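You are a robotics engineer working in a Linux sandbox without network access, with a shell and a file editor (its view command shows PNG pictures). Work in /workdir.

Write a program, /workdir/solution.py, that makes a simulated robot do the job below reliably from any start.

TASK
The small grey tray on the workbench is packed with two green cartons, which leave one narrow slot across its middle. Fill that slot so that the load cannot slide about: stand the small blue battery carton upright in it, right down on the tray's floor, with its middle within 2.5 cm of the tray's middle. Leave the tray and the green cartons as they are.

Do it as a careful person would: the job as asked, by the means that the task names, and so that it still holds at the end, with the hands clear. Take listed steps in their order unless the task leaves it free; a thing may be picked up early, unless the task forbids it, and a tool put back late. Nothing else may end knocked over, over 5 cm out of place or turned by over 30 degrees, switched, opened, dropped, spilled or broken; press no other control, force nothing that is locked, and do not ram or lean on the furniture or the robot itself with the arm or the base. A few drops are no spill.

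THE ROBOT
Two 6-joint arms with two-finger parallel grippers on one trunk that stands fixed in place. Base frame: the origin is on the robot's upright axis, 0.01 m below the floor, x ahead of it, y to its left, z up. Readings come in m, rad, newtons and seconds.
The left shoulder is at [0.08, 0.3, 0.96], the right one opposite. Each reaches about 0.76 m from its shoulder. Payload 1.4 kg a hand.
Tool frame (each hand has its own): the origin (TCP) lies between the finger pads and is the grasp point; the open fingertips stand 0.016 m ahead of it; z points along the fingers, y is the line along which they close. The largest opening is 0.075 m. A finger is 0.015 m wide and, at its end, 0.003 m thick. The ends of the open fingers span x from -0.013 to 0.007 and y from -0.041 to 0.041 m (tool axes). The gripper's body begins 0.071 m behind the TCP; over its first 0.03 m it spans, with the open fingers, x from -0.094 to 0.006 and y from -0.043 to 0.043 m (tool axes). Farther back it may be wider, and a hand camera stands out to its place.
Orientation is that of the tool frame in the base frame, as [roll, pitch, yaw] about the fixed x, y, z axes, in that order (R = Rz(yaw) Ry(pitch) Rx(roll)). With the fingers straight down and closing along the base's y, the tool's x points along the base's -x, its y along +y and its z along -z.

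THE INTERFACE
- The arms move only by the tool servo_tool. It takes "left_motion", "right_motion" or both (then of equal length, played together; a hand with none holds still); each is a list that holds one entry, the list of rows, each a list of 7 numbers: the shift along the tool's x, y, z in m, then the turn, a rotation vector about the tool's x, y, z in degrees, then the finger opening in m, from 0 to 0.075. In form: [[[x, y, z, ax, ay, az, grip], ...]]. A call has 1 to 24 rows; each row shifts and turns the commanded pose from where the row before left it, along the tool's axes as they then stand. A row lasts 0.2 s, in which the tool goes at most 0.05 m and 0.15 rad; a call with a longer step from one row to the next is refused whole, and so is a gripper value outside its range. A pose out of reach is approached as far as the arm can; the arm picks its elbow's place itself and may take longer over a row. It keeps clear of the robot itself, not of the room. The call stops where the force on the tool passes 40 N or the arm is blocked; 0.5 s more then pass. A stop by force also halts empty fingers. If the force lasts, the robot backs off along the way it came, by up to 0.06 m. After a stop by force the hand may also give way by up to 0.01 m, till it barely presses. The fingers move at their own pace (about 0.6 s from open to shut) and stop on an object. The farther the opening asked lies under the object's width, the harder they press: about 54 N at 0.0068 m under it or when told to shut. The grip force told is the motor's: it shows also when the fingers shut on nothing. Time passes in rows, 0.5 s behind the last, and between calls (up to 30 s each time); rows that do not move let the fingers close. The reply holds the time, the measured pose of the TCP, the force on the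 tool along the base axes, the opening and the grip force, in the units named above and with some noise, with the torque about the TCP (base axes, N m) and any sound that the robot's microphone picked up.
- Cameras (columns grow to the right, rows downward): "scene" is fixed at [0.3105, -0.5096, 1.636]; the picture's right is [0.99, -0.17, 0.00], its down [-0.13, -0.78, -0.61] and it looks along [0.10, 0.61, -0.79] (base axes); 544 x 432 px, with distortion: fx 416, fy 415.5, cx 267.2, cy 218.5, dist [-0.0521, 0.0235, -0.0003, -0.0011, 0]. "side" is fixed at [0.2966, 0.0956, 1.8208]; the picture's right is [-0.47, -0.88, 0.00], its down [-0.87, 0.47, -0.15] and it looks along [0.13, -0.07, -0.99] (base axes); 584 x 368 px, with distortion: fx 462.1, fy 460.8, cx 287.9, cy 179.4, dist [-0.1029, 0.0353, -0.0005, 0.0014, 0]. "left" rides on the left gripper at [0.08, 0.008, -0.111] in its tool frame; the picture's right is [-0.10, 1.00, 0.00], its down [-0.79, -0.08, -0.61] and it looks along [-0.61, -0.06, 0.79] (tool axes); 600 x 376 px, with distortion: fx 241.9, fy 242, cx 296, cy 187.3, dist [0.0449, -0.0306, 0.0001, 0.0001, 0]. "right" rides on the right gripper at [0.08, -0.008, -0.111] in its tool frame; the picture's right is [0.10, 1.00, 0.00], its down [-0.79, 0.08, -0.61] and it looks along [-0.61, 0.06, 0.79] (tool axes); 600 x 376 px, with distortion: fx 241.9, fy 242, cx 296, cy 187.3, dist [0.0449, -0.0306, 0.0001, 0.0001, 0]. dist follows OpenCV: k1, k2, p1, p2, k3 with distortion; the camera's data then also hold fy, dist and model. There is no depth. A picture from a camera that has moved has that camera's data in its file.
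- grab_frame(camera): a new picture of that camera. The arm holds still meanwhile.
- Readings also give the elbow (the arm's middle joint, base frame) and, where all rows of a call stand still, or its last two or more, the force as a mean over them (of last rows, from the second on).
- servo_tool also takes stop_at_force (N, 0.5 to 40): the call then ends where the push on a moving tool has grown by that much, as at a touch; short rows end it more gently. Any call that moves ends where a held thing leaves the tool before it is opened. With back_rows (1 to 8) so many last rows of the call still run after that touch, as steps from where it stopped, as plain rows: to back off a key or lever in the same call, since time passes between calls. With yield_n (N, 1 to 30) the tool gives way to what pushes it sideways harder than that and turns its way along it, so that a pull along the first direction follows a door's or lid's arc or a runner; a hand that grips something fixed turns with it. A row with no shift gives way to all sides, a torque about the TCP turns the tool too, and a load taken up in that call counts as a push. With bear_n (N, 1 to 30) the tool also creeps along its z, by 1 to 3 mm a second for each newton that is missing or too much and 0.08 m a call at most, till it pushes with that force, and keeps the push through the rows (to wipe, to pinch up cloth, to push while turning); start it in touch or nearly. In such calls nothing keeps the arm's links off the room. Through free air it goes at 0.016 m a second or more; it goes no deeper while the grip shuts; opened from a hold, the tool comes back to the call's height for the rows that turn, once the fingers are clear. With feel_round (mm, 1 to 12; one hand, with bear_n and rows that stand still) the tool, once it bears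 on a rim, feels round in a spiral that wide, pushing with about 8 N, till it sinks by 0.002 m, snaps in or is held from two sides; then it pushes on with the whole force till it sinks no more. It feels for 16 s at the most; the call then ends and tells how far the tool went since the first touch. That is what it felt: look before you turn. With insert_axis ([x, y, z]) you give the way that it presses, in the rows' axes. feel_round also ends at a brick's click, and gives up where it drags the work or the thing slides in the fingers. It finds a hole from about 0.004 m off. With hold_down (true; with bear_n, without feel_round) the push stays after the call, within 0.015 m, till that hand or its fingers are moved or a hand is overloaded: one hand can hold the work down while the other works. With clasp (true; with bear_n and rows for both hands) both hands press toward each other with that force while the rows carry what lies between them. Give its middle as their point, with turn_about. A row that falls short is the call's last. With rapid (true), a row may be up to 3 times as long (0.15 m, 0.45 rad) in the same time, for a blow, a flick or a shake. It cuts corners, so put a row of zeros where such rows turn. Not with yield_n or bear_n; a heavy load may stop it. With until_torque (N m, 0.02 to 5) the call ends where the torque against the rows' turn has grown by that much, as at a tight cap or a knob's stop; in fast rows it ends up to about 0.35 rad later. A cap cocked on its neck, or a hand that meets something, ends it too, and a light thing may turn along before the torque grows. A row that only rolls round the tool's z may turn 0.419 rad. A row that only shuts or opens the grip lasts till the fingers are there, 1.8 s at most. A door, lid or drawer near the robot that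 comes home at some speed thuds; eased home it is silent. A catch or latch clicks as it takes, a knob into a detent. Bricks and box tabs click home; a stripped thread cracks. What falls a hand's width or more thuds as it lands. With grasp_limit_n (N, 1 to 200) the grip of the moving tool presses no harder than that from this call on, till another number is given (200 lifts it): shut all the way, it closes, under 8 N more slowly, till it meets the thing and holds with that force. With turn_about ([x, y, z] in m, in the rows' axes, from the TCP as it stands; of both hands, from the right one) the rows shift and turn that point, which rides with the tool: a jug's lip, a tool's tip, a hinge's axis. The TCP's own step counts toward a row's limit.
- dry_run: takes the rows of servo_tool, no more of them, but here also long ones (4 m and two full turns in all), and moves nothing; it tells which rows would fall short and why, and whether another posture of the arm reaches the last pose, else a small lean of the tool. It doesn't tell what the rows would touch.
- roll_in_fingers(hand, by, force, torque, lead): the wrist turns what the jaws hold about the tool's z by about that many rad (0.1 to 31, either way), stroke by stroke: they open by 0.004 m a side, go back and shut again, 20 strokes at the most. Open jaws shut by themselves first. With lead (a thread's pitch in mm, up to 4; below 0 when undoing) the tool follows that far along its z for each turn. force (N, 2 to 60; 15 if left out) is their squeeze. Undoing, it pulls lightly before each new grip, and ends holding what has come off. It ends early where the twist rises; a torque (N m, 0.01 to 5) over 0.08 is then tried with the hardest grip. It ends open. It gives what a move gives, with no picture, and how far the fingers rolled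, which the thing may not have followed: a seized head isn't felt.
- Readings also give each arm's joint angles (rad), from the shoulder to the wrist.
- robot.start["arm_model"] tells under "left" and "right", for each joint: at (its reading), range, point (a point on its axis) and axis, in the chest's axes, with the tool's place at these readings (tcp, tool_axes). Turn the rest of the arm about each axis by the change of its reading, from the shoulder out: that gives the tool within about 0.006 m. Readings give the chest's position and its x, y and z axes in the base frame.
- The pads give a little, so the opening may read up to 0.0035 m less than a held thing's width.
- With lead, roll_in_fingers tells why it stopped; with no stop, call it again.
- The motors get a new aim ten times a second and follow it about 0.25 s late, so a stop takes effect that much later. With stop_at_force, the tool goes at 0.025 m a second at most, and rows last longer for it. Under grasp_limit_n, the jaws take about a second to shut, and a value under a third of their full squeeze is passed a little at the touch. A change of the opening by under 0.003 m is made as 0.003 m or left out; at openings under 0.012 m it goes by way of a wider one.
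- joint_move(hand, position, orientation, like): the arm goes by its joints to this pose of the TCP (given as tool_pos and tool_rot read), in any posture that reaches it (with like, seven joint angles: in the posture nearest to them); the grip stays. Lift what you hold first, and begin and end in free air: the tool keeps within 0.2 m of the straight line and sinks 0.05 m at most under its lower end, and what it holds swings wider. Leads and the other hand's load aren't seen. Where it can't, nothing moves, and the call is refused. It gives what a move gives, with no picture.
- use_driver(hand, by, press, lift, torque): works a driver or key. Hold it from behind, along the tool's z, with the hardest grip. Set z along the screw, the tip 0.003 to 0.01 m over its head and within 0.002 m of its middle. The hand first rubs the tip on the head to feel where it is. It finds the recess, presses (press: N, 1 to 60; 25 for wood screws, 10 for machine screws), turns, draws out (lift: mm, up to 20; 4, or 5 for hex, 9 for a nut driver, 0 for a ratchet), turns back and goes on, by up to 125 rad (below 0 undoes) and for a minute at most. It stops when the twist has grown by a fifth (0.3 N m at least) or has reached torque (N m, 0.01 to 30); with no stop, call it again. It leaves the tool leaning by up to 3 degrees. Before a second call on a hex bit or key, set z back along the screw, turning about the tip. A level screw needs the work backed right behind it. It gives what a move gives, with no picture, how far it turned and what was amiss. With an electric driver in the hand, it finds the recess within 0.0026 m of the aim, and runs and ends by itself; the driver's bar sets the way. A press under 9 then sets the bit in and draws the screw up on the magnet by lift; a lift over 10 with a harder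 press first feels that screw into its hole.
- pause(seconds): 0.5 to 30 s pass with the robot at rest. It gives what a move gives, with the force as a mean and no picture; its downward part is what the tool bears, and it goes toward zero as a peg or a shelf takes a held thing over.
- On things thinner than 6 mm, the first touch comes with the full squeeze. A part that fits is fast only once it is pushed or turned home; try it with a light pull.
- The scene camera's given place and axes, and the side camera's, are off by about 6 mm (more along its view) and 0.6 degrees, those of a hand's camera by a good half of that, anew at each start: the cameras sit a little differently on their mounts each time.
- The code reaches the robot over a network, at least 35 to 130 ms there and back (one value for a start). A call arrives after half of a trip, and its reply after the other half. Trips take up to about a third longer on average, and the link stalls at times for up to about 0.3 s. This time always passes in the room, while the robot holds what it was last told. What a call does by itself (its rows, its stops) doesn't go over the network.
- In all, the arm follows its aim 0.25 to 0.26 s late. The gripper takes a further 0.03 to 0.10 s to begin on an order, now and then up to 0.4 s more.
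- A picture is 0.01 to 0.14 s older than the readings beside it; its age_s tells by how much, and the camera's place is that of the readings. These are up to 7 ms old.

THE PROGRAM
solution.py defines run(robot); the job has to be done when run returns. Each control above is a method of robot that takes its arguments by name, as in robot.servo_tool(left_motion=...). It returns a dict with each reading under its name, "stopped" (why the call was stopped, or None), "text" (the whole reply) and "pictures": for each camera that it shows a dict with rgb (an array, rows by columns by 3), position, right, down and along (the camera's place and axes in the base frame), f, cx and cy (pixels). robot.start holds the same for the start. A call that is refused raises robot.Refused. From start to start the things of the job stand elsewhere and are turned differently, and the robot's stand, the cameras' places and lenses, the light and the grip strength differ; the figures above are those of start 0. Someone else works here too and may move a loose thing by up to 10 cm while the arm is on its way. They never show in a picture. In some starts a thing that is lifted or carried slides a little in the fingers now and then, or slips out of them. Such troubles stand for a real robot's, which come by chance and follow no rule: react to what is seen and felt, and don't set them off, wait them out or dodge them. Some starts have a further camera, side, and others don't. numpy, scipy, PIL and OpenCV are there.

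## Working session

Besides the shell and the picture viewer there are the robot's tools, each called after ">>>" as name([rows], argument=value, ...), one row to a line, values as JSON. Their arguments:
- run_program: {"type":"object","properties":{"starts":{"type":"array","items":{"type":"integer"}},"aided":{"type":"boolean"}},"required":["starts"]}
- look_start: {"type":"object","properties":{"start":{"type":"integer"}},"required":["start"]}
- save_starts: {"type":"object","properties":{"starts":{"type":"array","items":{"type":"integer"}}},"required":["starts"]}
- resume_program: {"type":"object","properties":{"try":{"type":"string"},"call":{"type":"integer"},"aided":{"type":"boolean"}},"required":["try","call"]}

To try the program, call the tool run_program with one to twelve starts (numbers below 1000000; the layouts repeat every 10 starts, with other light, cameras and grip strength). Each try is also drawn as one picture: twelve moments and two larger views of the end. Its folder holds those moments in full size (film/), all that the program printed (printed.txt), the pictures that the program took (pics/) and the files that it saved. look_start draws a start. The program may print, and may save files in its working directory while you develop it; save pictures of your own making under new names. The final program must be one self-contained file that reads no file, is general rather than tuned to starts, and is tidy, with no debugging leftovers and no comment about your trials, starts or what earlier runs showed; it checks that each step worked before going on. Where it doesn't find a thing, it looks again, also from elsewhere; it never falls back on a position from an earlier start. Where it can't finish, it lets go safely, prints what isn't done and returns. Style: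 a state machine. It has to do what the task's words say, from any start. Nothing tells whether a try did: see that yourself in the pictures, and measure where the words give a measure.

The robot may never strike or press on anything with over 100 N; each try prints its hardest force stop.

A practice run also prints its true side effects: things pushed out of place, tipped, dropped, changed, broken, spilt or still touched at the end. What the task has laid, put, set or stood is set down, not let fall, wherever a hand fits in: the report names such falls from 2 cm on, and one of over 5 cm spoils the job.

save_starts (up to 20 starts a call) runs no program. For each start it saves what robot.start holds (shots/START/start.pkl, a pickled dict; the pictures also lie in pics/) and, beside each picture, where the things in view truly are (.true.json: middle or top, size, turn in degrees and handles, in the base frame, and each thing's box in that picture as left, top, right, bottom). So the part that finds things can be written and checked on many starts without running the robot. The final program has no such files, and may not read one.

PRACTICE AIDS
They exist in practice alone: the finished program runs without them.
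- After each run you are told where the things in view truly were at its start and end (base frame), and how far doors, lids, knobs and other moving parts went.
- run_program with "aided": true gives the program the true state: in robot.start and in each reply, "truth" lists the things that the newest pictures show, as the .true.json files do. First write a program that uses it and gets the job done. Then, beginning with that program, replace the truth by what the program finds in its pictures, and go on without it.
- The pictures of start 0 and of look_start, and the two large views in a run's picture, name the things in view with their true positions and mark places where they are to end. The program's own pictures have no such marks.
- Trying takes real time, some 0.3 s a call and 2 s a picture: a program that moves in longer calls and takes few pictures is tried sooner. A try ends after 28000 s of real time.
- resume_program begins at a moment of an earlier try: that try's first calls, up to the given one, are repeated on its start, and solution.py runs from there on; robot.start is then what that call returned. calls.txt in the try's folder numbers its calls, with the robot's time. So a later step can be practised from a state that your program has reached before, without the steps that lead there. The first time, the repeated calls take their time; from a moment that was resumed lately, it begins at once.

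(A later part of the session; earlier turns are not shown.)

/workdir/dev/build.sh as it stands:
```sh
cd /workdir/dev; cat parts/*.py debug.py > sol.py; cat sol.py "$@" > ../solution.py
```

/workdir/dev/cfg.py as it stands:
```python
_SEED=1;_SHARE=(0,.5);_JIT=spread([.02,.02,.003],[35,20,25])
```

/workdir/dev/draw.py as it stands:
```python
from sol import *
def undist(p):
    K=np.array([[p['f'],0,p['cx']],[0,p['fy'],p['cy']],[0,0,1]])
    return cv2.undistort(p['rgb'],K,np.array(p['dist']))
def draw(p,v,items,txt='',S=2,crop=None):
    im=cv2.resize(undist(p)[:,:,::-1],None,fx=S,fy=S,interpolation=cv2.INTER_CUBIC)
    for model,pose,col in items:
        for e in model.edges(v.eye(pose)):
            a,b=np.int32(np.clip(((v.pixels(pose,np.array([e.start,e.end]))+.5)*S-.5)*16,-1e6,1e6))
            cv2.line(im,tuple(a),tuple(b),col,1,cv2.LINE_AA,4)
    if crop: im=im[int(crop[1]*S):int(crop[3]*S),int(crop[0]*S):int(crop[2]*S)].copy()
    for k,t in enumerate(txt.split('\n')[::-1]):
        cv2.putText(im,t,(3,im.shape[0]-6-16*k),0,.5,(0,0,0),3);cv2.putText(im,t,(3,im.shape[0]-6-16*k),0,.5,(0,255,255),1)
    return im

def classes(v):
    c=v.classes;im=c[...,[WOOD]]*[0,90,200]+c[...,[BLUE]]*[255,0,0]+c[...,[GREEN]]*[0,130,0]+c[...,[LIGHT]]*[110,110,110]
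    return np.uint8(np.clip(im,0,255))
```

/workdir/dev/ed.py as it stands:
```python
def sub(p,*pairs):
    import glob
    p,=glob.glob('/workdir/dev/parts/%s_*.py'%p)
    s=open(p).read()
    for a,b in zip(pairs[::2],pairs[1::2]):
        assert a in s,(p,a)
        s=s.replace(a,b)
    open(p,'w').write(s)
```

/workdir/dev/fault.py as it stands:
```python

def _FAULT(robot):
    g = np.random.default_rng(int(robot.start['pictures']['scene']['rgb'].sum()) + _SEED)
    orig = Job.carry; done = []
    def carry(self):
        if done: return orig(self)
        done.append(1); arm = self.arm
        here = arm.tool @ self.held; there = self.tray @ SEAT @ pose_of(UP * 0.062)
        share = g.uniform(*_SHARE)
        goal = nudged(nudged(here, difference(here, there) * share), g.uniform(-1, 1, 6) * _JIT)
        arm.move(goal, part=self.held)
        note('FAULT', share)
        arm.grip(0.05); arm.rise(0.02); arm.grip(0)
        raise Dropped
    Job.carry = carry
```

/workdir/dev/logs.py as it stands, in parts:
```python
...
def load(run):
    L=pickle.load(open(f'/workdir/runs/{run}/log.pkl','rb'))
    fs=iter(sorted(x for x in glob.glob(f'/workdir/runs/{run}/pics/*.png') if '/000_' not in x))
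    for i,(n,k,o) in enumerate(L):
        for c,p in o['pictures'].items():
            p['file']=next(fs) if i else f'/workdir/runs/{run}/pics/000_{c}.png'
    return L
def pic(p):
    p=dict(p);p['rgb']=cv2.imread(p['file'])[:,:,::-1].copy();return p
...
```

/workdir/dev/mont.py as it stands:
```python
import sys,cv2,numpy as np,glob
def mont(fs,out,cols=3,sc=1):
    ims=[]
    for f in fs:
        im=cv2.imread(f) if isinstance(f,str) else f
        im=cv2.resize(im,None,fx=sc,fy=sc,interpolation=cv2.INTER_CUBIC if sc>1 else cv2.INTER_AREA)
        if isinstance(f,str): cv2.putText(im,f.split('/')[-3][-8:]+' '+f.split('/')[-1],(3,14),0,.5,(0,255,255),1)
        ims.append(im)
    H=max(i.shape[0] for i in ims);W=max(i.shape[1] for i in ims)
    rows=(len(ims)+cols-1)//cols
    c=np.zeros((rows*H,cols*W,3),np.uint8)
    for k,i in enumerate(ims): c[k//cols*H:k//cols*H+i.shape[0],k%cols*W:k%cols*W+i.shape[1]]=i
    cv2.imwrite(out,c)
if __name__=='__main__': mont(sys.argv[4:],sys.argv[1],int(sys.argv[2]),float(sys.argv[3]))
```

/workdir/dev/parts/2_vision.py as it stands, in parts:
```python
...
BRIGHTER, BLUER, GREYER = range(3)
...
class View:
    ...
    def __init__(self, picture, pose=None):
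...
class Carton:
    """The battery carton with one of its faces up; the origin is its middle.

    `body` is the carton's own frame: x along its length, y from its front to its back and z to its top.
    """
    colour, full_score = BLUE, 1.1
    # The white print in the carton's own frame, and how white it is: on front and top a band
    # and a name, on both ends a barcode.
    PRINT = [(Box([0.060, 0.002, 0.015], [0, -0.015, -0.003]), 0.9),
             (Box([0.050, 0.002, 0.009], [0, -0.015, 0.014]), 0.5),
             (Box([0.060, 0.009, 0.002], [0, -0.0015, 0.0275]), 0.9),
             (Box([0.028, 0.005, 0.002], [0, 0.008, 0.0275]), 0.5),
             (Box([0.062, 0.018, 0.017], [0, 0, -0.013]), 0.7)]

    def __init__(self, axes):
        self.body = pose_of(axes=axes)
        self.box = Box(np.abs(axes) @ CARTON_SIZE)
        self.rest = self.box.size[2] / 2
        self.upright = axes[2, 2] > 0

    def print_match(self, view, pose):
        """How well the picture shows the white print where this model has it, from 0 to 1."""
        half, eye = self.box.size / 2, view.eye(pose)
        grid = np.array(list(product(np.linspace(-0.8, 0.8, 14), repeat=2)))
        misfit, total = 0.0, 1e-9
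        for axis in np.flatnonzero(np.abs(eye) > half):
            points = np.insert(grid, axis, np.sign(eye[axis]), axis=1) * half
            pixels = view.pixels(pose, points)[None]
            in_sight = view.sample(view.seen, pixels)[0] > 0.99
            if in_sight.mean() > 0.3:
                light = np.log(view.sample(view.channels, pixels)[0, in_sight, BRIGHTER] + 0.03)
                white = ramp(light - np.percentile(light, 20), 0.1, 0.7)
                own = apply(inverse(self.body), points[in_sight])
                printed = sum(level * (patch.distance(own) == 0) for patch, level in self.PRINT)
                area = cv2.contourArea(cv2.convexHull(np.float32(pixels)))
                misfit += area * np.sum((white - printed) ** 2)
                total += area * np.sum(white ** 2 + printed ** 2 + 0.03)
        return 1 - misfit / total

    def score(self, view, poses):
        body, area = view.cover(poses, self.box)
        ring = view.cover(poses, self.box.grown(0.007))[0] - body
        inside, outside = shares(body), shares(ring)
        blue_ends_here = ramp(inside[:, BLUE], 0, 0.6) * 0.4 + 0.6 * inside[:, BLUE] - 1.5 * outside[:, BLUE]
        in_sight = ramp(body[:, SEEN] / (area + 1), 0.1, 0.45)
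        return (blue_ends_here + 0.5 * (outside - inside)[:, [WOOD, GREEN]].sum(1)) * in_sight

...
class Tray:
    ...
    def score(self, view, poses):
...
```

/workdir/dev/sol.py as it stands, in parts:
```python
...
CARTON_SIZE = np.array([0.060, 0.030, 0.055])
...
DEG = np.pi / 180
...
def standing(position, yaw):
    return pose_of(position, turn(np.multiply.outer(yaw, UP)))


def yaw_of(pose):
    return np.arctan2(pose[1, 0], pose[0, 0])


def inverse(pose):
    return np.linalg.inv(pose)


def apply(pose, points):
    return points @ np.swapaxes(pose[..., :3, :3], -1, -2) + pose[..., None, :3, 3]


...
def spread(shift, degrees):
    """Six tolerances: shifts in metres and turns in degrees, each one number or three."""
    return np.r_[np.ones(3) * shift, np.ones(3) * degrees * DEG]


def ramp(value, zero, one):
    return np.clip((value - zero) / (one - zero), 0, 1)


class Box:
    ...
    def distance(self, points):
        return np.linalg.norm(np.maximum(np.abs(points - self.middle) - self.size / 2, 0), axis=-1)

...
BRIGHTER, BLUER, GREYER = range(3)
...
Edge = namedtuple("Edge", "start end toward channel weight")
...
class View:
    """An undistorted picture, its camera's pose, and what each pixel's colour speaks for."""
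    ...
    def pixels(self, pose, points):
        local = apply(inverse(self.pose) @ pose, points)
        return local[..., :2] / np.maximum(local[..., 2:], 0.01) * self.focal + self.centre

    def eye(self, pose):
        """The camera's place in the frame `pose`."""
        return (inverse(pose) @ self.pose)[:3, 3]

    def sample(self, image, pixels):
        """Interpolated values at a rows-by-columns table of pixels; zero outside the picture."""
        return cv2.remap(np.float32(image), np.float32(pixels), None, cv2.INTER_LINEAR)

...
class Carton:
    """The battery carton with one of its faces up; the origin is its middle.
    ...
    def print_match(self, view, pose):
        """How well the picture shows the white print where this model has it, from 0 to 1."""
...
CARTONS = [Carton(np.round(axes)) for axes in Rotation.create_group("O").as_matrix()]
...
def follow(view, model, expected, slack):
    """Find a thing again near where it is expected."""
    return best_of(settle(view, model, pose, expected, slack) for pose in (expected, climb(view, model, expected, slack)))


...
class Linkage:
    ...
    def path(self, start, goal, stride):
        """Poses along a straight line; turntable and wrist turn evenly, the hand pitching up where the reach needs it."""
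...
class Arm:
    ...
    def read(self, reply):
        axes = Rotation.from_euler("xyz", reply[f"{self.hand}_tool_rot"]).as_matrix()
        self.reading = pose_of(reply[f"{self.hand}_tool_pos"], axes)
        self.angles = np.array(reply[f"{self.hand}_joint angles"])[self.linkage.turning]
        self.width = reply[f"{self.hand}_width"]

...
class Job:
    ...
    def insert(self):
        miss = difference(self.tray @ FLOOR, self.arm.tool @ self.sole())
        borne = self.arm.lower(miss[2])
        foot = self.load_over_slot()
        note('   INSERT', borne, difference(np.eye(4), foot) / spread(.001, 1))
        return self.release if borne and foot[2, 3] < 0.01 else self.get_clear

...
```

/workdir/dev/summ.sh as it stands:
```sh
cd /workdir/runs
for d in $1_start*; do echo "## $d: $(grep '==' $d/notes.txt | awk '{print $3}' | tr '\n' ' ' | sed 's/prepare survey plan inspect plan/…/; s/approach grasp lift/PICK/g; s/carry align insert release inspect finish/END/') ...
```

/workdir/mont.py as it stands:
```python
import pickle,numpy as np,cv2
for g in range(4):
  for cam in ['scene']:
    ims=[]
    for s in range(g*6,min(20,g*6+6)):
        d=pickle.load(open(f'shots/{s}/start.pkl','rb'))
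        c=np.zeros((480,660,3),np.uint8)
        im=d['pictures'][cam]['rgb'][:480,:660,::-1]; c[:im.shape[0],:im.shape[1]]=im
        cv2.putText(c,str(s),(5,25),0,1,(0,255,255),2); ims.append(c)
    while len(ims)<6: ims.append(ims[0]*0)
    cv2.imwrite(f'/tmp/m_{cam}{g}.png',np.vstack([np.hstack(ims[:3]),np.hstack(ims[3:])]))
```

View /tmp/a.png

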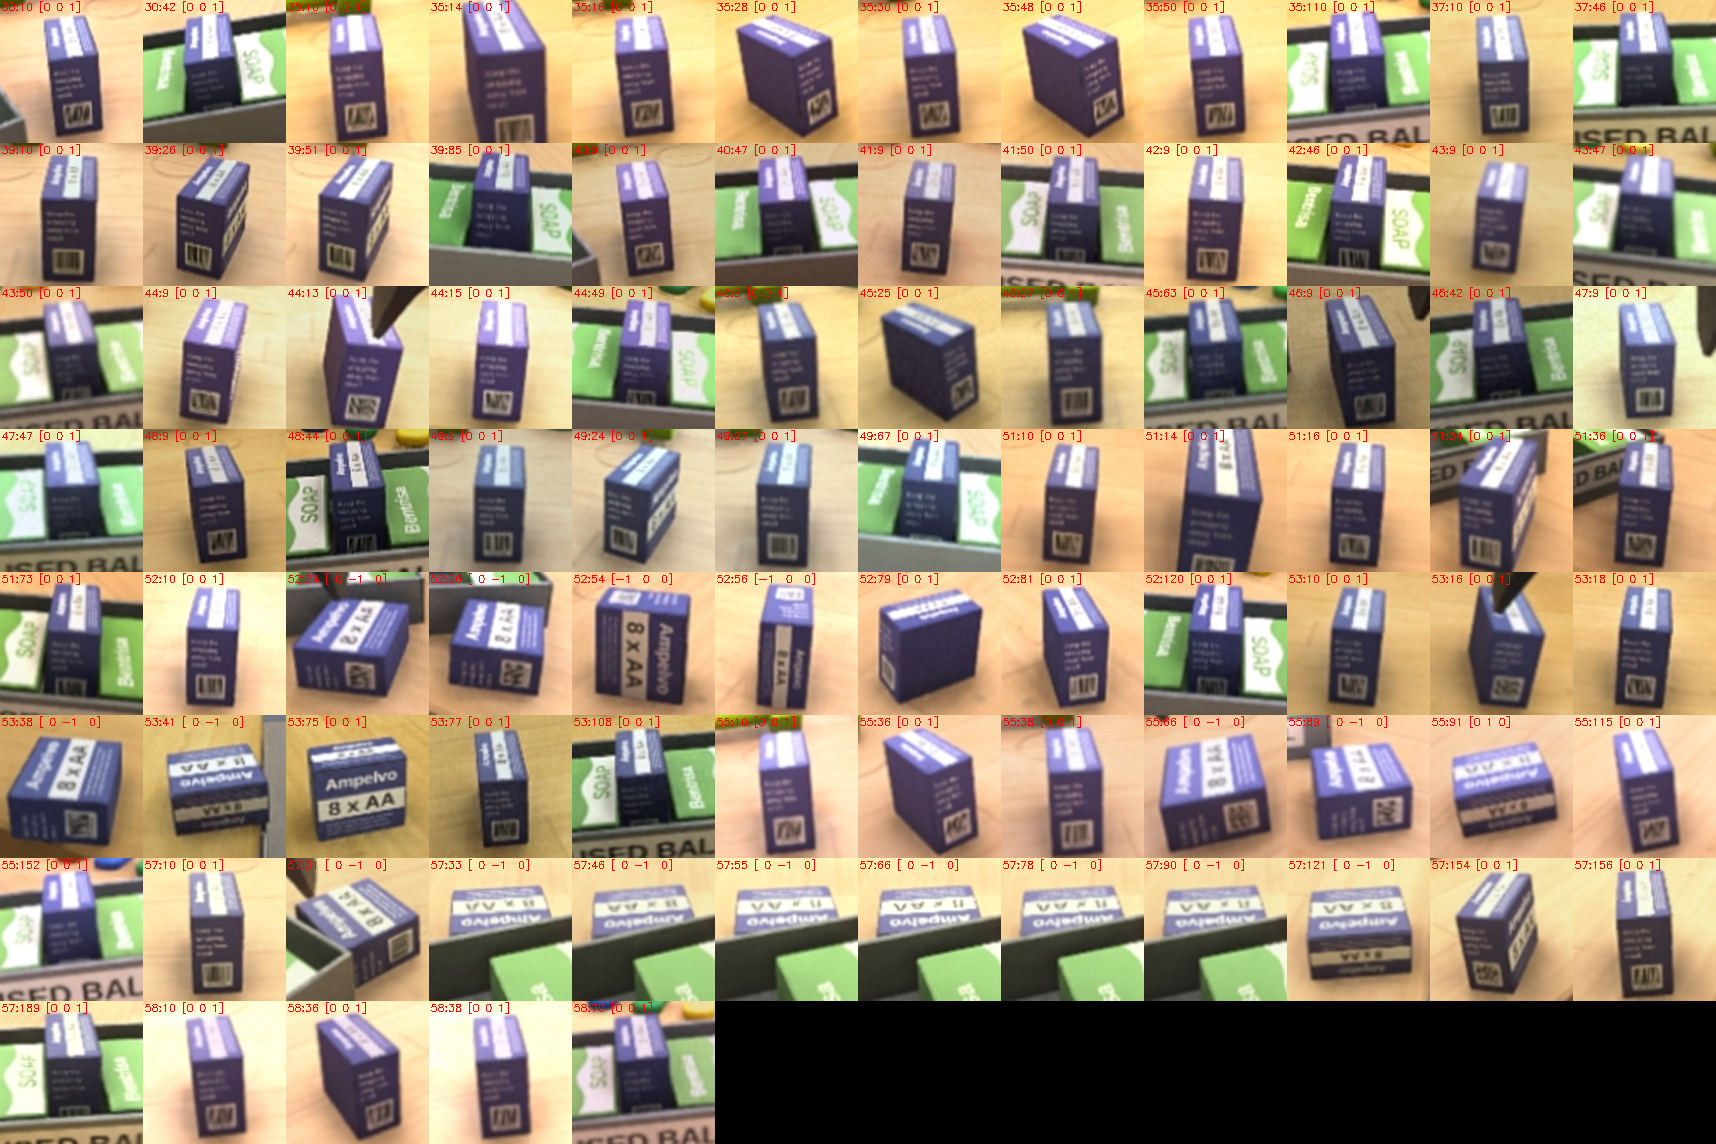

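```bash
cd /workdir/dev && cat > t_face2.py <<'EOF'
from logs import *
D=pickle.load(open('/tmp/faces.pkl','rb'))
for d in D:
    d['v']=View(pic(d['p']),d['pose']);d['v'].seen=d['seen']
    if (d['run'],d['i'])==('014_start55',91): d['up']=np.array([0,-1,0])
import sys
if len(sys.argv)>1:
    acc={}
    for d in D:
        m=CARTONS[d['best'][0]]
        if not np.allclose(m.body[2,:3],d['up']): continue
        body=d['best'][1]@m.body;v=d['v'];eye=v.eye(body);half=CARTON_SIZE/2
        g=np.array(list(product(np.linspace(-.9,.9,19),repeat=2)))
        for ax in range(3):
            if (abs(eye[ax])-half[ax])/np.linalg.norm(eye)<.4: continue
            px=v.pixels(body,np.insert(g,ax,np.sign(eye[ax]),axis=1)*half)[None]
            if v.sample(v.seen,px).min()<.99: continue
            l=v.sample(v.channels,px)[0,:,0].reshape(19,19);lo,hi=np.percentile(l,[10,97])
            acc.setdefault((ax,np.sign(eye[ax])),[]).append(((l-lo)/(hi-lo),l[1:-1,1:-1].std()/l.mean()))
    for k,a in acc.items():
        t=np.mean([x[0] for x in a],0);print(k,len(a),'rel std',np.percentile([x[1] for x in a],[0,50,100]).round(2))
        if len(a)>6: print('\n'.join(''.join('%d'%np.clip(x*10,0,9) for x in r) for r in t))
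    sys.exit()
R=[]
for d in D:
    right=wrong=(0,0)
    for mi,pose,sc in d['alts']:
        for m in CARTONS:
            if np.allclose(m.box.size,CARTONS[mi].box.size):
                x=(m.print_match(d['v'],pose),sc)
                if np.allclose(m.body[2,:3],d['up']): right=max(right,x)
                else: wrong=max(wrong,x)
    R.append((right[0]-wrong[0],d['run'],d['i'],*right,*wrong))
R.sort()
for r in R[:8]: print('%.2f %s %d right %.2f/%.2f wrong %.2f/%.2f'%r)
print('right',np.percentile([r[3] for r in R],[0,10,50,90]).round(2),'wrong',np.percentile([r[5] for r in R],[10,50,90,100]).round(2))
EOF
python3 t_face2.py t; python3 t_face2.py
```

```text
(0, np.float64(-1.0)) 55 rel std [0.21 0.32 0.39]
0000111111222222222
0000000000000001111
0000011000000001111
0255566500000001111
0599999910000011111
0597667910012111111
0596556910023111111
0585556910024332211
0595556910024333311
0584445910024343411
0584334910113343311
0595556911322343211
0595556911433444311
0595445911334343311
0597778911324333311
0155556501424343311
0000001001323333311
0000000000212122200
0000000000111111111
(2, np.float64(1.0)) 43 rel std [0.14 0.21 0.46]
0000037888740000000
0011149999950000000
0223259999961000000
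0233359999961000000
0233359999961011000
0233358988861156410
0233358877861267410
0233358989962267400
0233358888962377400
0233358999962377400
0233358878862268510
1233358878862268520
1233358878862267410
1233358989962256410
1233358999962133200
1233358999962011000
1222358999962000000
1111258999962000000
2111258999963111111
(1, np.float64(1.0)) 4 rel std [0.08 0.09 0.1 ]
(1, np.float64(-1.0)) 9 rel std [0.18 0.26 0.45]
0000048999840000000
0111159999950010000
0211248555750156300
0322248545651146400
0222249776751155200
0221259999950156300
0222248688950146300
0222258547951256200
0222249888861476300
0222249999961266200
0322248578851167200
0322249635751156300
0222248547751156510
0222258779851156300
0222248546861156200
0212248645651156300
0100148768851155300
0000149999850023100
0000048999850000000
-0.22 013_start43 47 right 0.45/0.97 wrong 0.67/0.97
-0.03 014_start55 91 right 0.82/1.00 wrong 0.85/1.00
0.03 014_start57 121 right 0.84/0.85 wrong 0.81/0.85
0.04 013_start47 47 right 0.60/1.01 wrong 0.55/1.01
0.05 014_start57 55 right 0.54/0.76 wrong 0.48/0.76
0.06 014_start57 33 right 0.54/0.77 wrong 0.48/0.77
0.06 012_start35 110 right 0.65/1.07 wrong 0.59/1.08
0.09 014_start57 31 right 0.77/0.92 wrong 0.69/0.92
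right [0.45 0.66 0.79 0.85] wrong [0.49 0.54 0.59 0.85]
```

```bash
cd /workdir/dev && python3 - <<'EOF'
from ed import sub
s=open('parts/2_vision.py').read()
sub(2,s[s.index("    # The white print in"):s.index("    def __init__(self, axes)")],'''    # The white print in the carton's own frame, and how white it is: on front and top a name,
    # a band and small type, on both ends small type and a barcode.
    PRINT = [(Box([0.043, 0.002, 0.008], [0, -0.015, 0.016]), 0.55),
             (Box([0.060, 0.002, 0.016], [0, -0.015, -0.0025]), 0.8),
             (Box([0.048, 0.002, 0.011], [0, -0.015, -0.018]), 0.2),
             (Box([0.027, 0.004, 0.002], [0, 0.009, 0.0275]), 0.6),
             (Box([0.060, 0.009, 0.002], [0, -0.0015, 0.0275]), 0.9),
             (Box([0.052, 0.006, 0.002], [0, -0.0095, 0.0275]), 0.25),
             (Box([0.062, 0.022, 0.016], [0, 0, 0.0125]), 0.3),
             (Box([0.062, 0.018, 0.018], [0, 0, -0.013]), 0.75)]

''',s[s.index("        misfit, total = 0.0, 1e-9"):s.index("    def score(self, view, poses):\n        body")],'''        likeness, total = 0.0, 1e-9
        for axis in np.flatnonzero(np.abs(eye) > half):
            points = np.insert(grid, axis, np.sign(eye[axis]), axis=1) * half
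            pixels = view.pixels(pose, points)[None]
            in_sight = view.sample(view.seen, pixels)[0] > 0.99
            if in_sight.mean() > 0.3:
                light = view.sample(view.channels, pixels)[0, in_sight, BRIGHTER] + 0.1
                own = apply(inverse(self.body), points[in_sight])
                printed = sum(level * (patch.distance(own) == 0) for patch, level in self.PRINT)
                (seen, both), (_, known) = np.cov(light / light.mean(), printed)
                contrast = np.clip(np.sqrt(seen / (known + 1e-9)), 0.4, 1.2)
                weight = in_sight.mean() * cv2.contourArea(cv2.convexHull(np.float32(pixels))) ** 0.7
                likeness += weight * (2 * contrast * both + 0.01) / (seen + contrast ** 2 * known + 0.01)
                total += weight
        return likeness / total

''')
EOF
sh build.sh; python3 t_face2.py
```

```text
0.06 014_start53 75 right 0.16/0.95 wrong 0.10/0.95
0.25 014_start52 79 right 0.72/1.02 wrong 0.47/0.68
0.26 013_start45 25 right 0.71/1.08 wrong 0.45/1.04
0.28 014_start57 55 right 0.64/0.76 wrong 0.36/0.56
0.28 014_start52 56 right 0.87/1.03 wrong 0.59/1.03
0.28 012_start35 48 right 0.73/1.09 wrong 0.45/1.09
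0.28 012_start35 28 right 0.73/1.10 wrong 0.45/1.04
0.31 013_start47 47 right 0.68/1.01 wrong 0.37/1.01
right [0.16 0.71 0.78 0.85] wrong [0.25 0.32 0.46 0.59]
```

```bash
cd /workdir/dev && python3 - <<'EOF'
from ed import sub
sub(2,"(0.35 + 0.65 * ramp(best.score, 0.38, 0.75))","(0.3 + 0.7 * ramp(best.score, 0.2, 0.72))")
sub(5,"trust=0.15","trust=0.1")
EOF
sh build.sh; grep -E "^ 75 " ../runs/014_start53/notes.txt; python3 - <<'EOF'
from logs import *
from draw import draw
from mont import mont
D=pickle.load(open('/tmp/faces.pkl','rb'))
d=[d for d in D if (d['run'],d['i'])==('014_start53',75)][0];p=pic(d['p']);v=View(p,d['pose'])
mont([draw(p,v,[(CARTONS[m],pose,(0,0,255))],'%.2f %s'%(s,CARTONS[m].box.size),3,(230,70,370,190)) for m,pose,s in d['alts']]+[cv2.cvtColor(cv2.resize(d['seen'][70:190,230:370]*255,None,fx=3,fy=3),cv2.COLOR_GRAY2BGR)],'/tmp/a.png',3,1)
EOF
```

```text
 75 tray -0.01 [-7.5 0.1 4.0 2.6 -1.2 1.5]
 75 carton 0.91 [478.8 368.6 885.5] up [-0.064 -0.126 0.990] yaw 172.80
 75 carton 0.96 [478.6 368.4 885.7] up [-0.058 -0.114 0.992] yaw 171.96
 75 skew [-0.3 -9.6 0.3]
 75 seated? [-8.3 265.9 -3.0] [-0.000 -0.000 1.000]
 75 == plan
 75 plan left 34.00 18.00 [60.0 30.0 55.0] value 0.969 end 0 [0.510 0.113 0.904] [-0.000 -0.000 1.000] 8
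 75 == inspect
```

View /tmp/a.png

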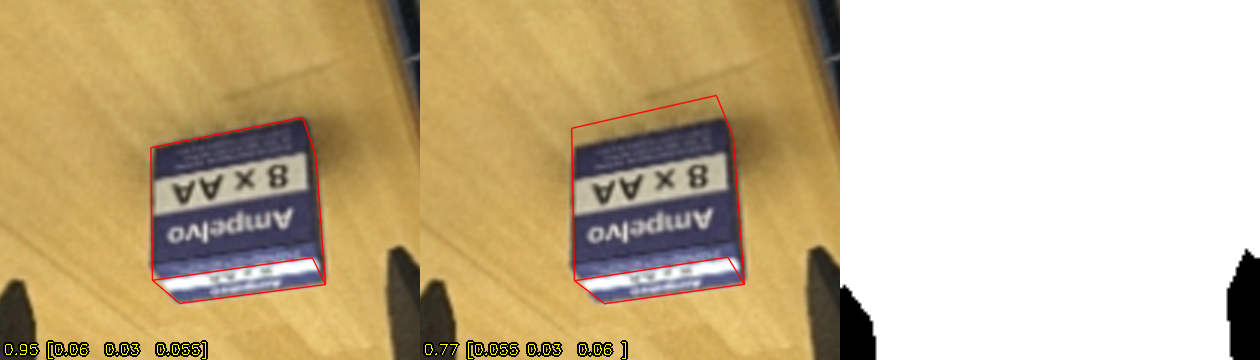

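```bash
cd /workdir/dev && cat > /tmp/t2.py <<'EOF'
import sys;sys.path.insert(0,'/workdir/dev')
from logs import *
import sol
D=pickle.load(open('/tmp/faces.pkl','rb'))
for d in D: d['v']=View(pic(d['p']),d['pose']);d['v'].seen=d['seen']
for chs in([BRIGHTER],[BLUER],[GREYER],[]):
    def edges(self,eye):
        for start, end, seen, other, is_outline in self.box.edges(eye):
            if is_outline: yield Edge(start, end, -seen - other, BLUER, 1.0)
            elif seen[2] > 0 or other[2]>0:
                if other[2]>0: seen,other=other,seen
                for c in chs: yield Edge(start, end, seen - other, c, 0.5)
    Carton.edges=edges;R=[]
    for d in D:
        m=CARTONS[d['best'][0]];p=d['best'][1];s=follow(d['v'],m,standing(p[:3,3],yaw_of(p)),spread(.012,4.5))
        R.append([s.score,max(x.print_match(d['v'],s.pose) for x in CARTONS if np.allclose(x.box.size,m.box.size)),np.arccos(s.pose[2,2])/DEG])
    R=np.array(R);print(chs,np.percentile(R,[0,5,25,50,90,100],axis=0).T.round(2).tolist())
EOF
python3 /tmp/t2.py
```

```text
[0] [[0.76, 0.8, 0.95, 1.01, 1.07, 1.1], [0.17, 0.67, 0.74, 0.78, 0.85, 0.87], [0.03, 0.14, 0.36, 0.79, 3.99, 10.17]]
[1] [[0.76, 0.79, 0.93, 0.99, 1.04, 1.07], [0.6, 0.68, 0.73, 0.78, 0.85, 0.87], [0.03, 0.29, 0.82, 1.14, 3.44, 7.93]]
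[2] [[0.76, 0.78, 0.93, 0.99, 1.05, 1.07], [0.61, 0.68, 0.73, 0.79, 0.85, 0.87], [0.03, 0.26, 0.82, 1.15, 3.38, 7.72]]
[] [[0.76, 0.8, 0.97, 1.02, 1.08, 1.12], [0.53, 0.68, 0.74, 0.78, 0.85, 0.87], [0.03, 0.19, 0.48, 1.13, 3.81, 6.92]]
```

```bash
cd /workdir/dev && python3 - <<'EOF'
from ed import sub
sub(2,"seen - other, BRIGHTER, 0.5","seen - other, BLUER, 0.5")
EOF
echo "_SEED=2;_SHARE=(.55,1);_JIT=spread([.012,.008,.003],[6,10,6])" > cfg.py; sh build.sh fault.py cfg.py
```

```text
(no output)
```

>>> run_program(starts=[50,54,56,59,22,23])

```text
start 50: the program ran to its end; ended at 111 s after 84 calls; force stops 0; side effects: none; picture: runs/015_start50/film.png
truly, at the start (base frame, m): battery carton middle [0.543, 0.086, 0.894], turned 5.0 degrees; used ball tray top [0.521, 0.195, 0.87], turned 29.0 degrees; soap carton middle [0.482, 0.173, 0.885], turned 119.0 degrees; used ball tray middle [0.521, 0.195, 0.887], turned 29.0 degrees; soap carton middle [0.56, 0.216, 0.885], turned 119.0 degrees; green pulse sensor middle [0.72, 0.314, 0.874], turned -76.0 degrees; blue pulse sensor middle [0.715, 0.368, 0.874], turned -74.0 degrees; yellow pulse sensor middle [0.725, 0.259, 0.874], turned -73.0 degrees; red pulse sensor middle [0.71, 0.423, 0.874], turned -86.0 degrees; cable stirrup handle middle [0.849, 0.356, 0.882], turned -85.0 degrees; one kilo vinyl dumbbell middle [0.77, 0.097, 0.894], turned -77.0 degrees; orange hand gripper handle middle [0.785, 0.498, 0.878], turned to -0.0 degrees (shut 0.0, open 24.0); red table tennis bat middle [0.841, -0.336, 0.878], turned -5.0 degrees
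truly, at the end (base frame, m): battery carton middle [0.525, 0.193, 0.897], turned -61.0 degrees; used ball tray top [0.522, 0.195, 0.87], turned 29.0 degrees; soap carton middle [0.483, 0.173, 0.885], turned 119.0 degrees; used ball tray middle [0.522, 0.195, 0.887], turned 29.0 degrees; soap carton middle [0.561, 0.216, 0.885], turned 119.0 degrees; red pulse sensor middle [0.71, 0.423, 0.874], turned -86.0 degrees; blue pulse sensor middle [0.715, 0.368, 0.874], turned -74.0 degrees; green pulse sensor middle [0.72, 0.314, 0.874], turned -76.0 degrees
truly, parts that move: orange hand gripper handle turns from 0 (shut) to 24 (open) degrees: -0 at the start, -0 to -0 on the way, -0 at the end; bench scale hold key slides from 0 (shut) to 3 (open) mm: -0 at the start, -0 to -0 on the way, -0 at the end
Done: the battery carton stands in the slot.

start 54: the program ran to its end; ended at 146 s after 102 calls; force stops 0; side effects: none; picture: runs/015_start54/film.png
truly, at the start (base frame, m): battery carton middle [0.459, -0.103, 0.884], turned -7.0 degrees; used ball tray top [0.554, 0.061, 0.859], turned 124.0 degrees; soap carton middle [0.53, 0.097, 0.874], turned -146.0 degrees; green tape roll middle [0.649, -0.261, 0.875], turned -97.0 degrees; used ball tray middle [0.554, 0.061, 0.876], turned 124.0 degrees; soap carton middle [0.579, 0.024, 0.874], turned -146.0 degrees; red pulse sensor middle [0.747, 0.252, 0.863], turned -97.0 degrees; blue pulse sensor middle [0.74, 0.197, 0.863], turned -86.0 degrees; green pulse sensor middle [0.734, 0.142, 0.863], turned -88.0 degrees; red table tennis bat middle [0.718, -0.518, 0.867], turned -17.0 degrees; yellow pulse sensor middle [0.728, 0.088, 0.863], turned -85.0 degrees; one kilo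 vinyl dumbbell middle [0.738, -0.08, 0.883], turned -89.0 degrees; orange hand gripper handle middle [0.836, 0.31, 0.867], turned to -0.0 degrees (shut 0.0, open 24.0)
truly, at the end (base frame, m): battery carton middle [0.558, 0.063, 0.887], turned -146.0 degrees; used ball tray top [0.556, 0.06, 0.859], turned 124.0 degrees; green tape roll middle [0.649, -0.261, 0.875], turned -97.0 degrees; soap carton middle [0.532, 0.097, 0.874], turned -146.0 degrees; red table tennis bat middle [0.718, -0.518, 0.867], turned -17.0 degrees
truly, parts that move: orange hand gripper handle turns from 0 (shut) to 24 (open) degrees: -0 at the start, -0 to -0 on the way, -0 at the end
Done: the battery carton stands in the slot.

start 56: the program ran to its end; ended at 99 s after 72 calls; force stops 0; side effects: none; picture: runs/015_start56/film.png
truly, at the start (base frame, m): battery carton middle [0.492, 0.02, 0.885], turned 4.0 degrees; used ball tray top [0.513, 0.156, 0.861], turned -50.0 degrees; soap carton middle [0.484, 0.19, 0.875], turned 40.0 degrees; used ball tray middle [0.513, 0.156, 0.877], turned -50.0 degrees; soap carton middle [0.541, 0.123, 0.875], turned 40.0 degrees; blue pulse sensor middle [0.726, 0.344, 0.864], turned -75.0 degrees; green pulse sensor middle [0.729, 0.289, 0.864], turned -77.0 degrees; red pulse sensor middle [0.722, 0.399, 0.864], turned -87.0 degrees; yellow pulse sensor middle [0.733, 0.235, 0.864], turned -74.0 degrees; cable stirrup handle middle [0.86, 0.329, 0.872], turned -86.0 degrees; orange hand gripper handle middle [0.799, 0.473, 0.868], turned to -0.0 degrees (shut 0.0, open 24.0); one kilo vinyl dumbbell middle [0.774, 0.072, 0.884], turned -78.0 degrees; red table tennis bat middle [0.835, -0.362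, 0.868], turned -6.0 degrees
truly, at the end (base frame, m): battery carton middle [0.512, 0.156, 0.888], turned 41.0 degrees; used ball tray top [0.513, 0.156, 0.861], turned -50.0 degrees; soap carton middle [0.484, 0.19, 0.875], turned 40.0 degrees; used ball tray middle [0.513, 0.156, 0.877], turned -50.0 degrees; soap carton middle [0.542, 0.123, 0.875], turned 40.0 degrees; red pulse sensor middle [0.722, 0.399, 0.864], turned -87.0 degrees; blue pulse sensor middle [0.726, 0.344, 0.864], turned -75.0 degrees
truly, parts that move: orange hand gripper handle turns from 0 (shut) to 24 (open) degrees: -0 at the start, -0 to -0 on the way, -0 at the end
Done: the battery carton stands in the slot.

start 59: the program ran to its end; ended at 1750 s after 1262 calls; force stops 0; side effects: dirty tray was pushed out of place; picture: runs/015_start59/film.png
truly, at the start (base frame, m): battery carton middle [0.595, -0.1, 0.882], turned 1.0 degrees; used ball tray top [0.555, 0.075, 0.858], turned 165.0 degrees; soap carton middle [0.512, 0.086, 0.873], turned -105.0 degrees; used ball tray middle [0.555, 0.075, 0.875], turned 165.0 degrees; soap carton middle [0.598, 0.063, 0.873], turned -105.0 degrees; blue pulse sensor middle [0.746, 0.299, 0.862], turned -78.0 degrees; red pulse sensor middle [0.745, 0.354, 0.862], turned -90.0 degrees; green pulse sensor middle [0.747, 0.244, 0.862], turned -80.0 degrees; yellow pulse sensor middle [0.748, 0.189, 0.862], turned -77.0 degrees; red table tennis bat middle [0.82, -0.412, 0.865], turned -9.0 degrees; cable stirrup handle middle [0.879, 0.277, 0.87], turned -89.0 degrees; orange hand gripper handle middle [0.825, 0.424, 0.866], turned to -0.0 degrees (shut 0.0, open 24.0)
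truly, at the end (base frame, m): battery carton middle [0.508, 0.301, 0.882], turned -92.0 degrees; used ball tray top [0.509, 0.167, 0.858], turned -173.0 degrees; soap carton middle [0.465, 0.162, 0.873], turned -83.0 degrees; used ball tray middle [0.509, 0.167, 0.875], turned -173.0 degrees; soap carton middle [0.552, 0.174, 0.873], turned -83.0 degrees; red pulse sensor middle [0.745, 0.354, 0.862], turned -90.0 degrees
truly, parts that move: orange hand gripper handle turns from 0 (shut) to 24 (open) degrees: -0 at the start, -0 to -0 on the way, -0 at the end; bench scale hold key slides from 0 (shut) to 3 (open) mm: -0 at the start, -0 to -0 on the way, -0 at the end; bench scale tare key slides from 0 (shut) to 3 (open) mm: -0 at the start, -0 to -0 on the way, -0 at the end
Not done: the battery carton is not seen standing in the slot; the step 'carry' came up too often.

start 22: the program ran to its end; ended at 134 s after 99 calls; force stops 0; side effects: none; picture: runs/015_start22/film.png
truly, at the start (base frame, m): battery carton middle [0.481, -0.14, 0.888], turned 1.0 degrees; used ball tray top [0.526, 0.064, 0.864], turned 133.0 degrees; soap carton middle [0.496, 0.097, 0.878], turned -137.0 degrees; used ball tray middle [0.526, 0.064, 0.88], turned 133.0 degrees; soap carton middle [0.556, 0.031, 0.878], turned -137.0 degrees; blue pulse sensor middle [0.708, 0.285, 0.867], turned -78.0 degrees; red pulse sensor middle [0.707, 0.34, 0.867], turned -90.0 degrees; green pulse sensor middle [0.709, 0.23, 0.867], turned -80.0 degrees; yellow pulse sensor middle [0.71, 0.175, 0.867], turned -77.0 degrees; green tape roll middle [0.778, -0.179, 0.879], turned -89.0 degrees; red table tennis bat middle [0.781, -0.426, 0.871], turned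 -9.0 degrees; orange hand gripper handle middle [0.788, 0.41, 0.871], turned to -0.0 degrees (shut 0.0, open 24.0); cable stirrup handle middle [0.841, 0.262, 0.875], turned -89.0 degrees; orange hand gripper middle [0.804, 0.458, 0.871], turned -84.0 degrees; one kilo vinyl dumbbell middle [0.743, 0.011, 0.887], turned -81.0 degrees
truly, at the end (base frame, m): battery carton middle [0.535, 0.071, 0.891], turned -138.0 degrees; used ball tray top [0.526, 0.064, 0.864], turned 133.0 degrees; soap carton middle [0.496, 0.097, 0.878], turned -137.0 degrees; red pulse sensor middle [0.707, 0.34, 0.867], turned -90.0 degrees; blue pulse sensor middle [0.708, 0.285, 0.867], turned -78.0 degrees; used ball tray middle [0.526, 0.064, 0.88], turned 133.0 degrees
truly, parts that move: orange hand gripper handle turns from 0 (shut) to 24 (open) degrees: -0 at the start, -0 to -0 on the way, -0 at the end; bench scale hold key slides from 0 (shut) to 3 (open) mm: -0 at the start, -0 to -0 on the way, -0 at the end
Done: the battery carton stands in the slot.

start 23: the program ran to its end; ended at 90 s after 67 calls; force stops 0; side effects: none; picture: runs/015_start23/film.png
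truly, at the start (base frame, m): battery carton middle [0.472, -0.141, 0.887], turned -1.0 degrees; used ball tray top [0.492, 0.109, 0.863], turned -85.0 degrees; soap carton middle [0.488, 0.153, 0.878], turned 5.0 degrees; used ball tray middle [0.492, 0.109, 0.88], turned -85.0 degrees; soap carton middle [0.496, 0.064, 0.878], turned 5.0 degrees; red pulse sensor middle [0.713, 0.312, 0.867], turned -92.0 degrees; blue pulse sensor middle [0.713, 0.257, 0.867], turned -80.0 degrees; green pulse sensor middle [0.712, 0.202, 0.867], turned -82.0 degrees; yellow pulse sensor middle [0.711, 0.147, 0.867], turned -79.0 degrees; red table tennis bat middle [0.762, -0.456, 0.87], turned -11.0 degrees; orange hand gripper handle middle [0.796, 0.379, 0.871], turned to -0.0 degrees (shut 0.0, open 24.0); cable stirrup handle middle [0.845, 0.23, 0.875], turned -91.0 degrees; green tape roll middle [0.804, -0.209, 0.879], turned -91.0 degrees; orange hand gripper middle [0.815, 0.427, 0.871], turned -86.0 degrees; one kilo vinyl dumbbell middle [0.738, -0.018, 0.887], turned -83.0 degrees
truly, at the end (base frame, m): battery carton middle [0.498, 0.108, 0.89], turned 5.0 degrees; used ball tray top [0.492, 0.109, 0.863], turned -85.0 degrees; soap carton middle [0.488, 0.153, 0.878], turned 5.0 degrees; used ball tray middle [0.492, 0.109, 0.88], turned -85.0 degrees; soap carton middle [0.497, 0.065, 0.878], turned 5.0 degrees; red pulse sensor middle [0.713, 0.312, 0.867], turned -92.0 degrees
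truly, parts that move: orange hand gripper handle turns from 0 (shut) to 24 (open) degrees: -0 at the start, -0 to -0 on the way, -0 at the end; bench scale hold key slides from 0 (shut) to 3 (open) mm: -0 at the start, -0 to -0 on the way, -0 at the end
Done: the battery carton stands in the slot.
```

```bash
cd /workdir/dev; ls; wc -l parts/*; sh summ.sh 015 | head -80
```

```text
build.sh
cfg.py
colstat.py
colstat2.py
debug.py
draw.py
ed.py
exp1.py
exp_aided.py
fault.py
fing.py
fing2.py
kin.py
logs.py
mont.py
noside.py
old_4_job.txt
parts
play.py
play2.py
reach2.py
sol.py
summ.sh
t_chan.py
t_cls.py
t_dir.py
t_face.py
t_face2.py
t_fixed.py
t_hand.py
t_map.py
t_plan.py
t_rec.py
t_tex.py
t_trk.py
v1.py
  111 parts/1_head.py
  340 parts/2_vision.py
  227 parts/3_arm.py
  118 parts/4_plan.py
  347 parts/5_job.py
 1143 total
## 015_start22: … PICK carry let_go seek_carton plan inspect plan PICK set_down release seek_carton plan inspect plan PICK END  aligns 8
 25 DROPPED [0.503 0.005 1.007]
## 015_start23: … PICK carry let_go seek_carton plan inspect plan PICK END  aligns 4
 24 DROPPED [0.496 0.071 1.014]
 46 SLID 0.51 0.75 [0.6 0.0 -2.8 -0.0 -2.8 -0.0]
## 015_start50: … PICK let_go seek_carton plan inspect plan PICK carry let_go seek_carton plan inspect plan PICK END  aligns 6
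 23 DROPPED [0.545 0.092 0.978]
 44 DROPPED [0.527 0.168 1.005]
## 015_start54: … PICK carry let_go seek_carton plan inspect plan PICK set_down release seek_carton plan inspect plan PICK END  aligns 5
 29 DROPPED [0.564 0.064 1.002]
 79 SLID 0.36 0.61 [-0.1 0.2 -2.0 0.0 -0.8 -0.0]
## 015_start56: … PICK carry let_go seek_carton plan inspect plan PICK END  aligns 6
 29 DROPPED [0.526 0.094 0.997]
## 015_start59: … PICK carry let_go seek_carton plan inspect plan PICK carry align get_clear carry align get_clear carry align get_clear carry align get_clear carry align get_clear carry align get_clear carry set_down release seek_carton plan approach grasp get_clear seek_carton plan PICK set_down release seek_carton plan inspect plan PICK set_down release seek_carton plan inspect plan PICK carry get_clear carry set_down release seek_carton plan PICK carry set_down release seek_carton plan PICK carry set_down release seek_carton plan PICK carry set_down release seek_carton plan PICK carry set_down release seek_carton plan PICK carry set_down release seek_carton plan PICK carry set_down release seek_carton plan PICK carry set_down release seek_carton plan PICK carry set_down release seek_carton plan PICK carry set_down release seek_carton plan PICK carry set_down release seek_carton plan PICK carry set_down release seek_carton plan PICK carry set_down release seek_carton plan PICK carry set_down release seek_carton plan PICK carry set_down release seek_carton plan PICK carry get_clear carry set_down release seek_carton plan PICK carry get_clear carry set_down release seek_carton plan PICK carry set_down release seek_carton plan PICK carry set_down release seek_carton plan PICK carry get_clear carry set_down release seek_carton plan PICK carry get_clear carry set_down release seek_carton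 plan PICK carry set_down release seek_carton plan PICK carry get_clear carry set_down release seek_carton plan PICK carry get_clear carry set_down release seek_carton plan PICK carry set_down release seek_carton plan PICK carry  aligns 57
 26 DROPPED [0.576 0.023 0.994]
155 SLID 0.78 0.92 [-0.9 0.1 0.5 -0.0 2.0 0.0]
161 SLID 0.75 0.91 [-1.0 -0.0 0.5 -0.0 1.4 0.0]
198 STUCK the tray is not in sight
212 STUCK the tray is not in sight
228 STUCK the tray is not in sight
248 STUCK the hand does not get to the carton
327 STUCK row 1 steps farther than a row can; nothing moved
882 STUCK row 1 steps farther than a row can; nothing moved
889 SLID 0.53 0.70 [0.5 0.1 -0.5 0.0 -1.7 -0.0]
922 STUCK row 1 steps farther than a row can; nothing moved
929 SLID 0.51 0.67 [0.5 0.1 -0.5 0.0 -1.5 -0.0]
1027 STUCK row 1 steps farther than a row can; nothing moved
1060 STUCK row 1 steps farther than a row can; nothing moved
1132 STUCK row 1 steps farther than a row can; nothing moved
1169 STUCK row 1 steps farther than a row can; nothing moved
```

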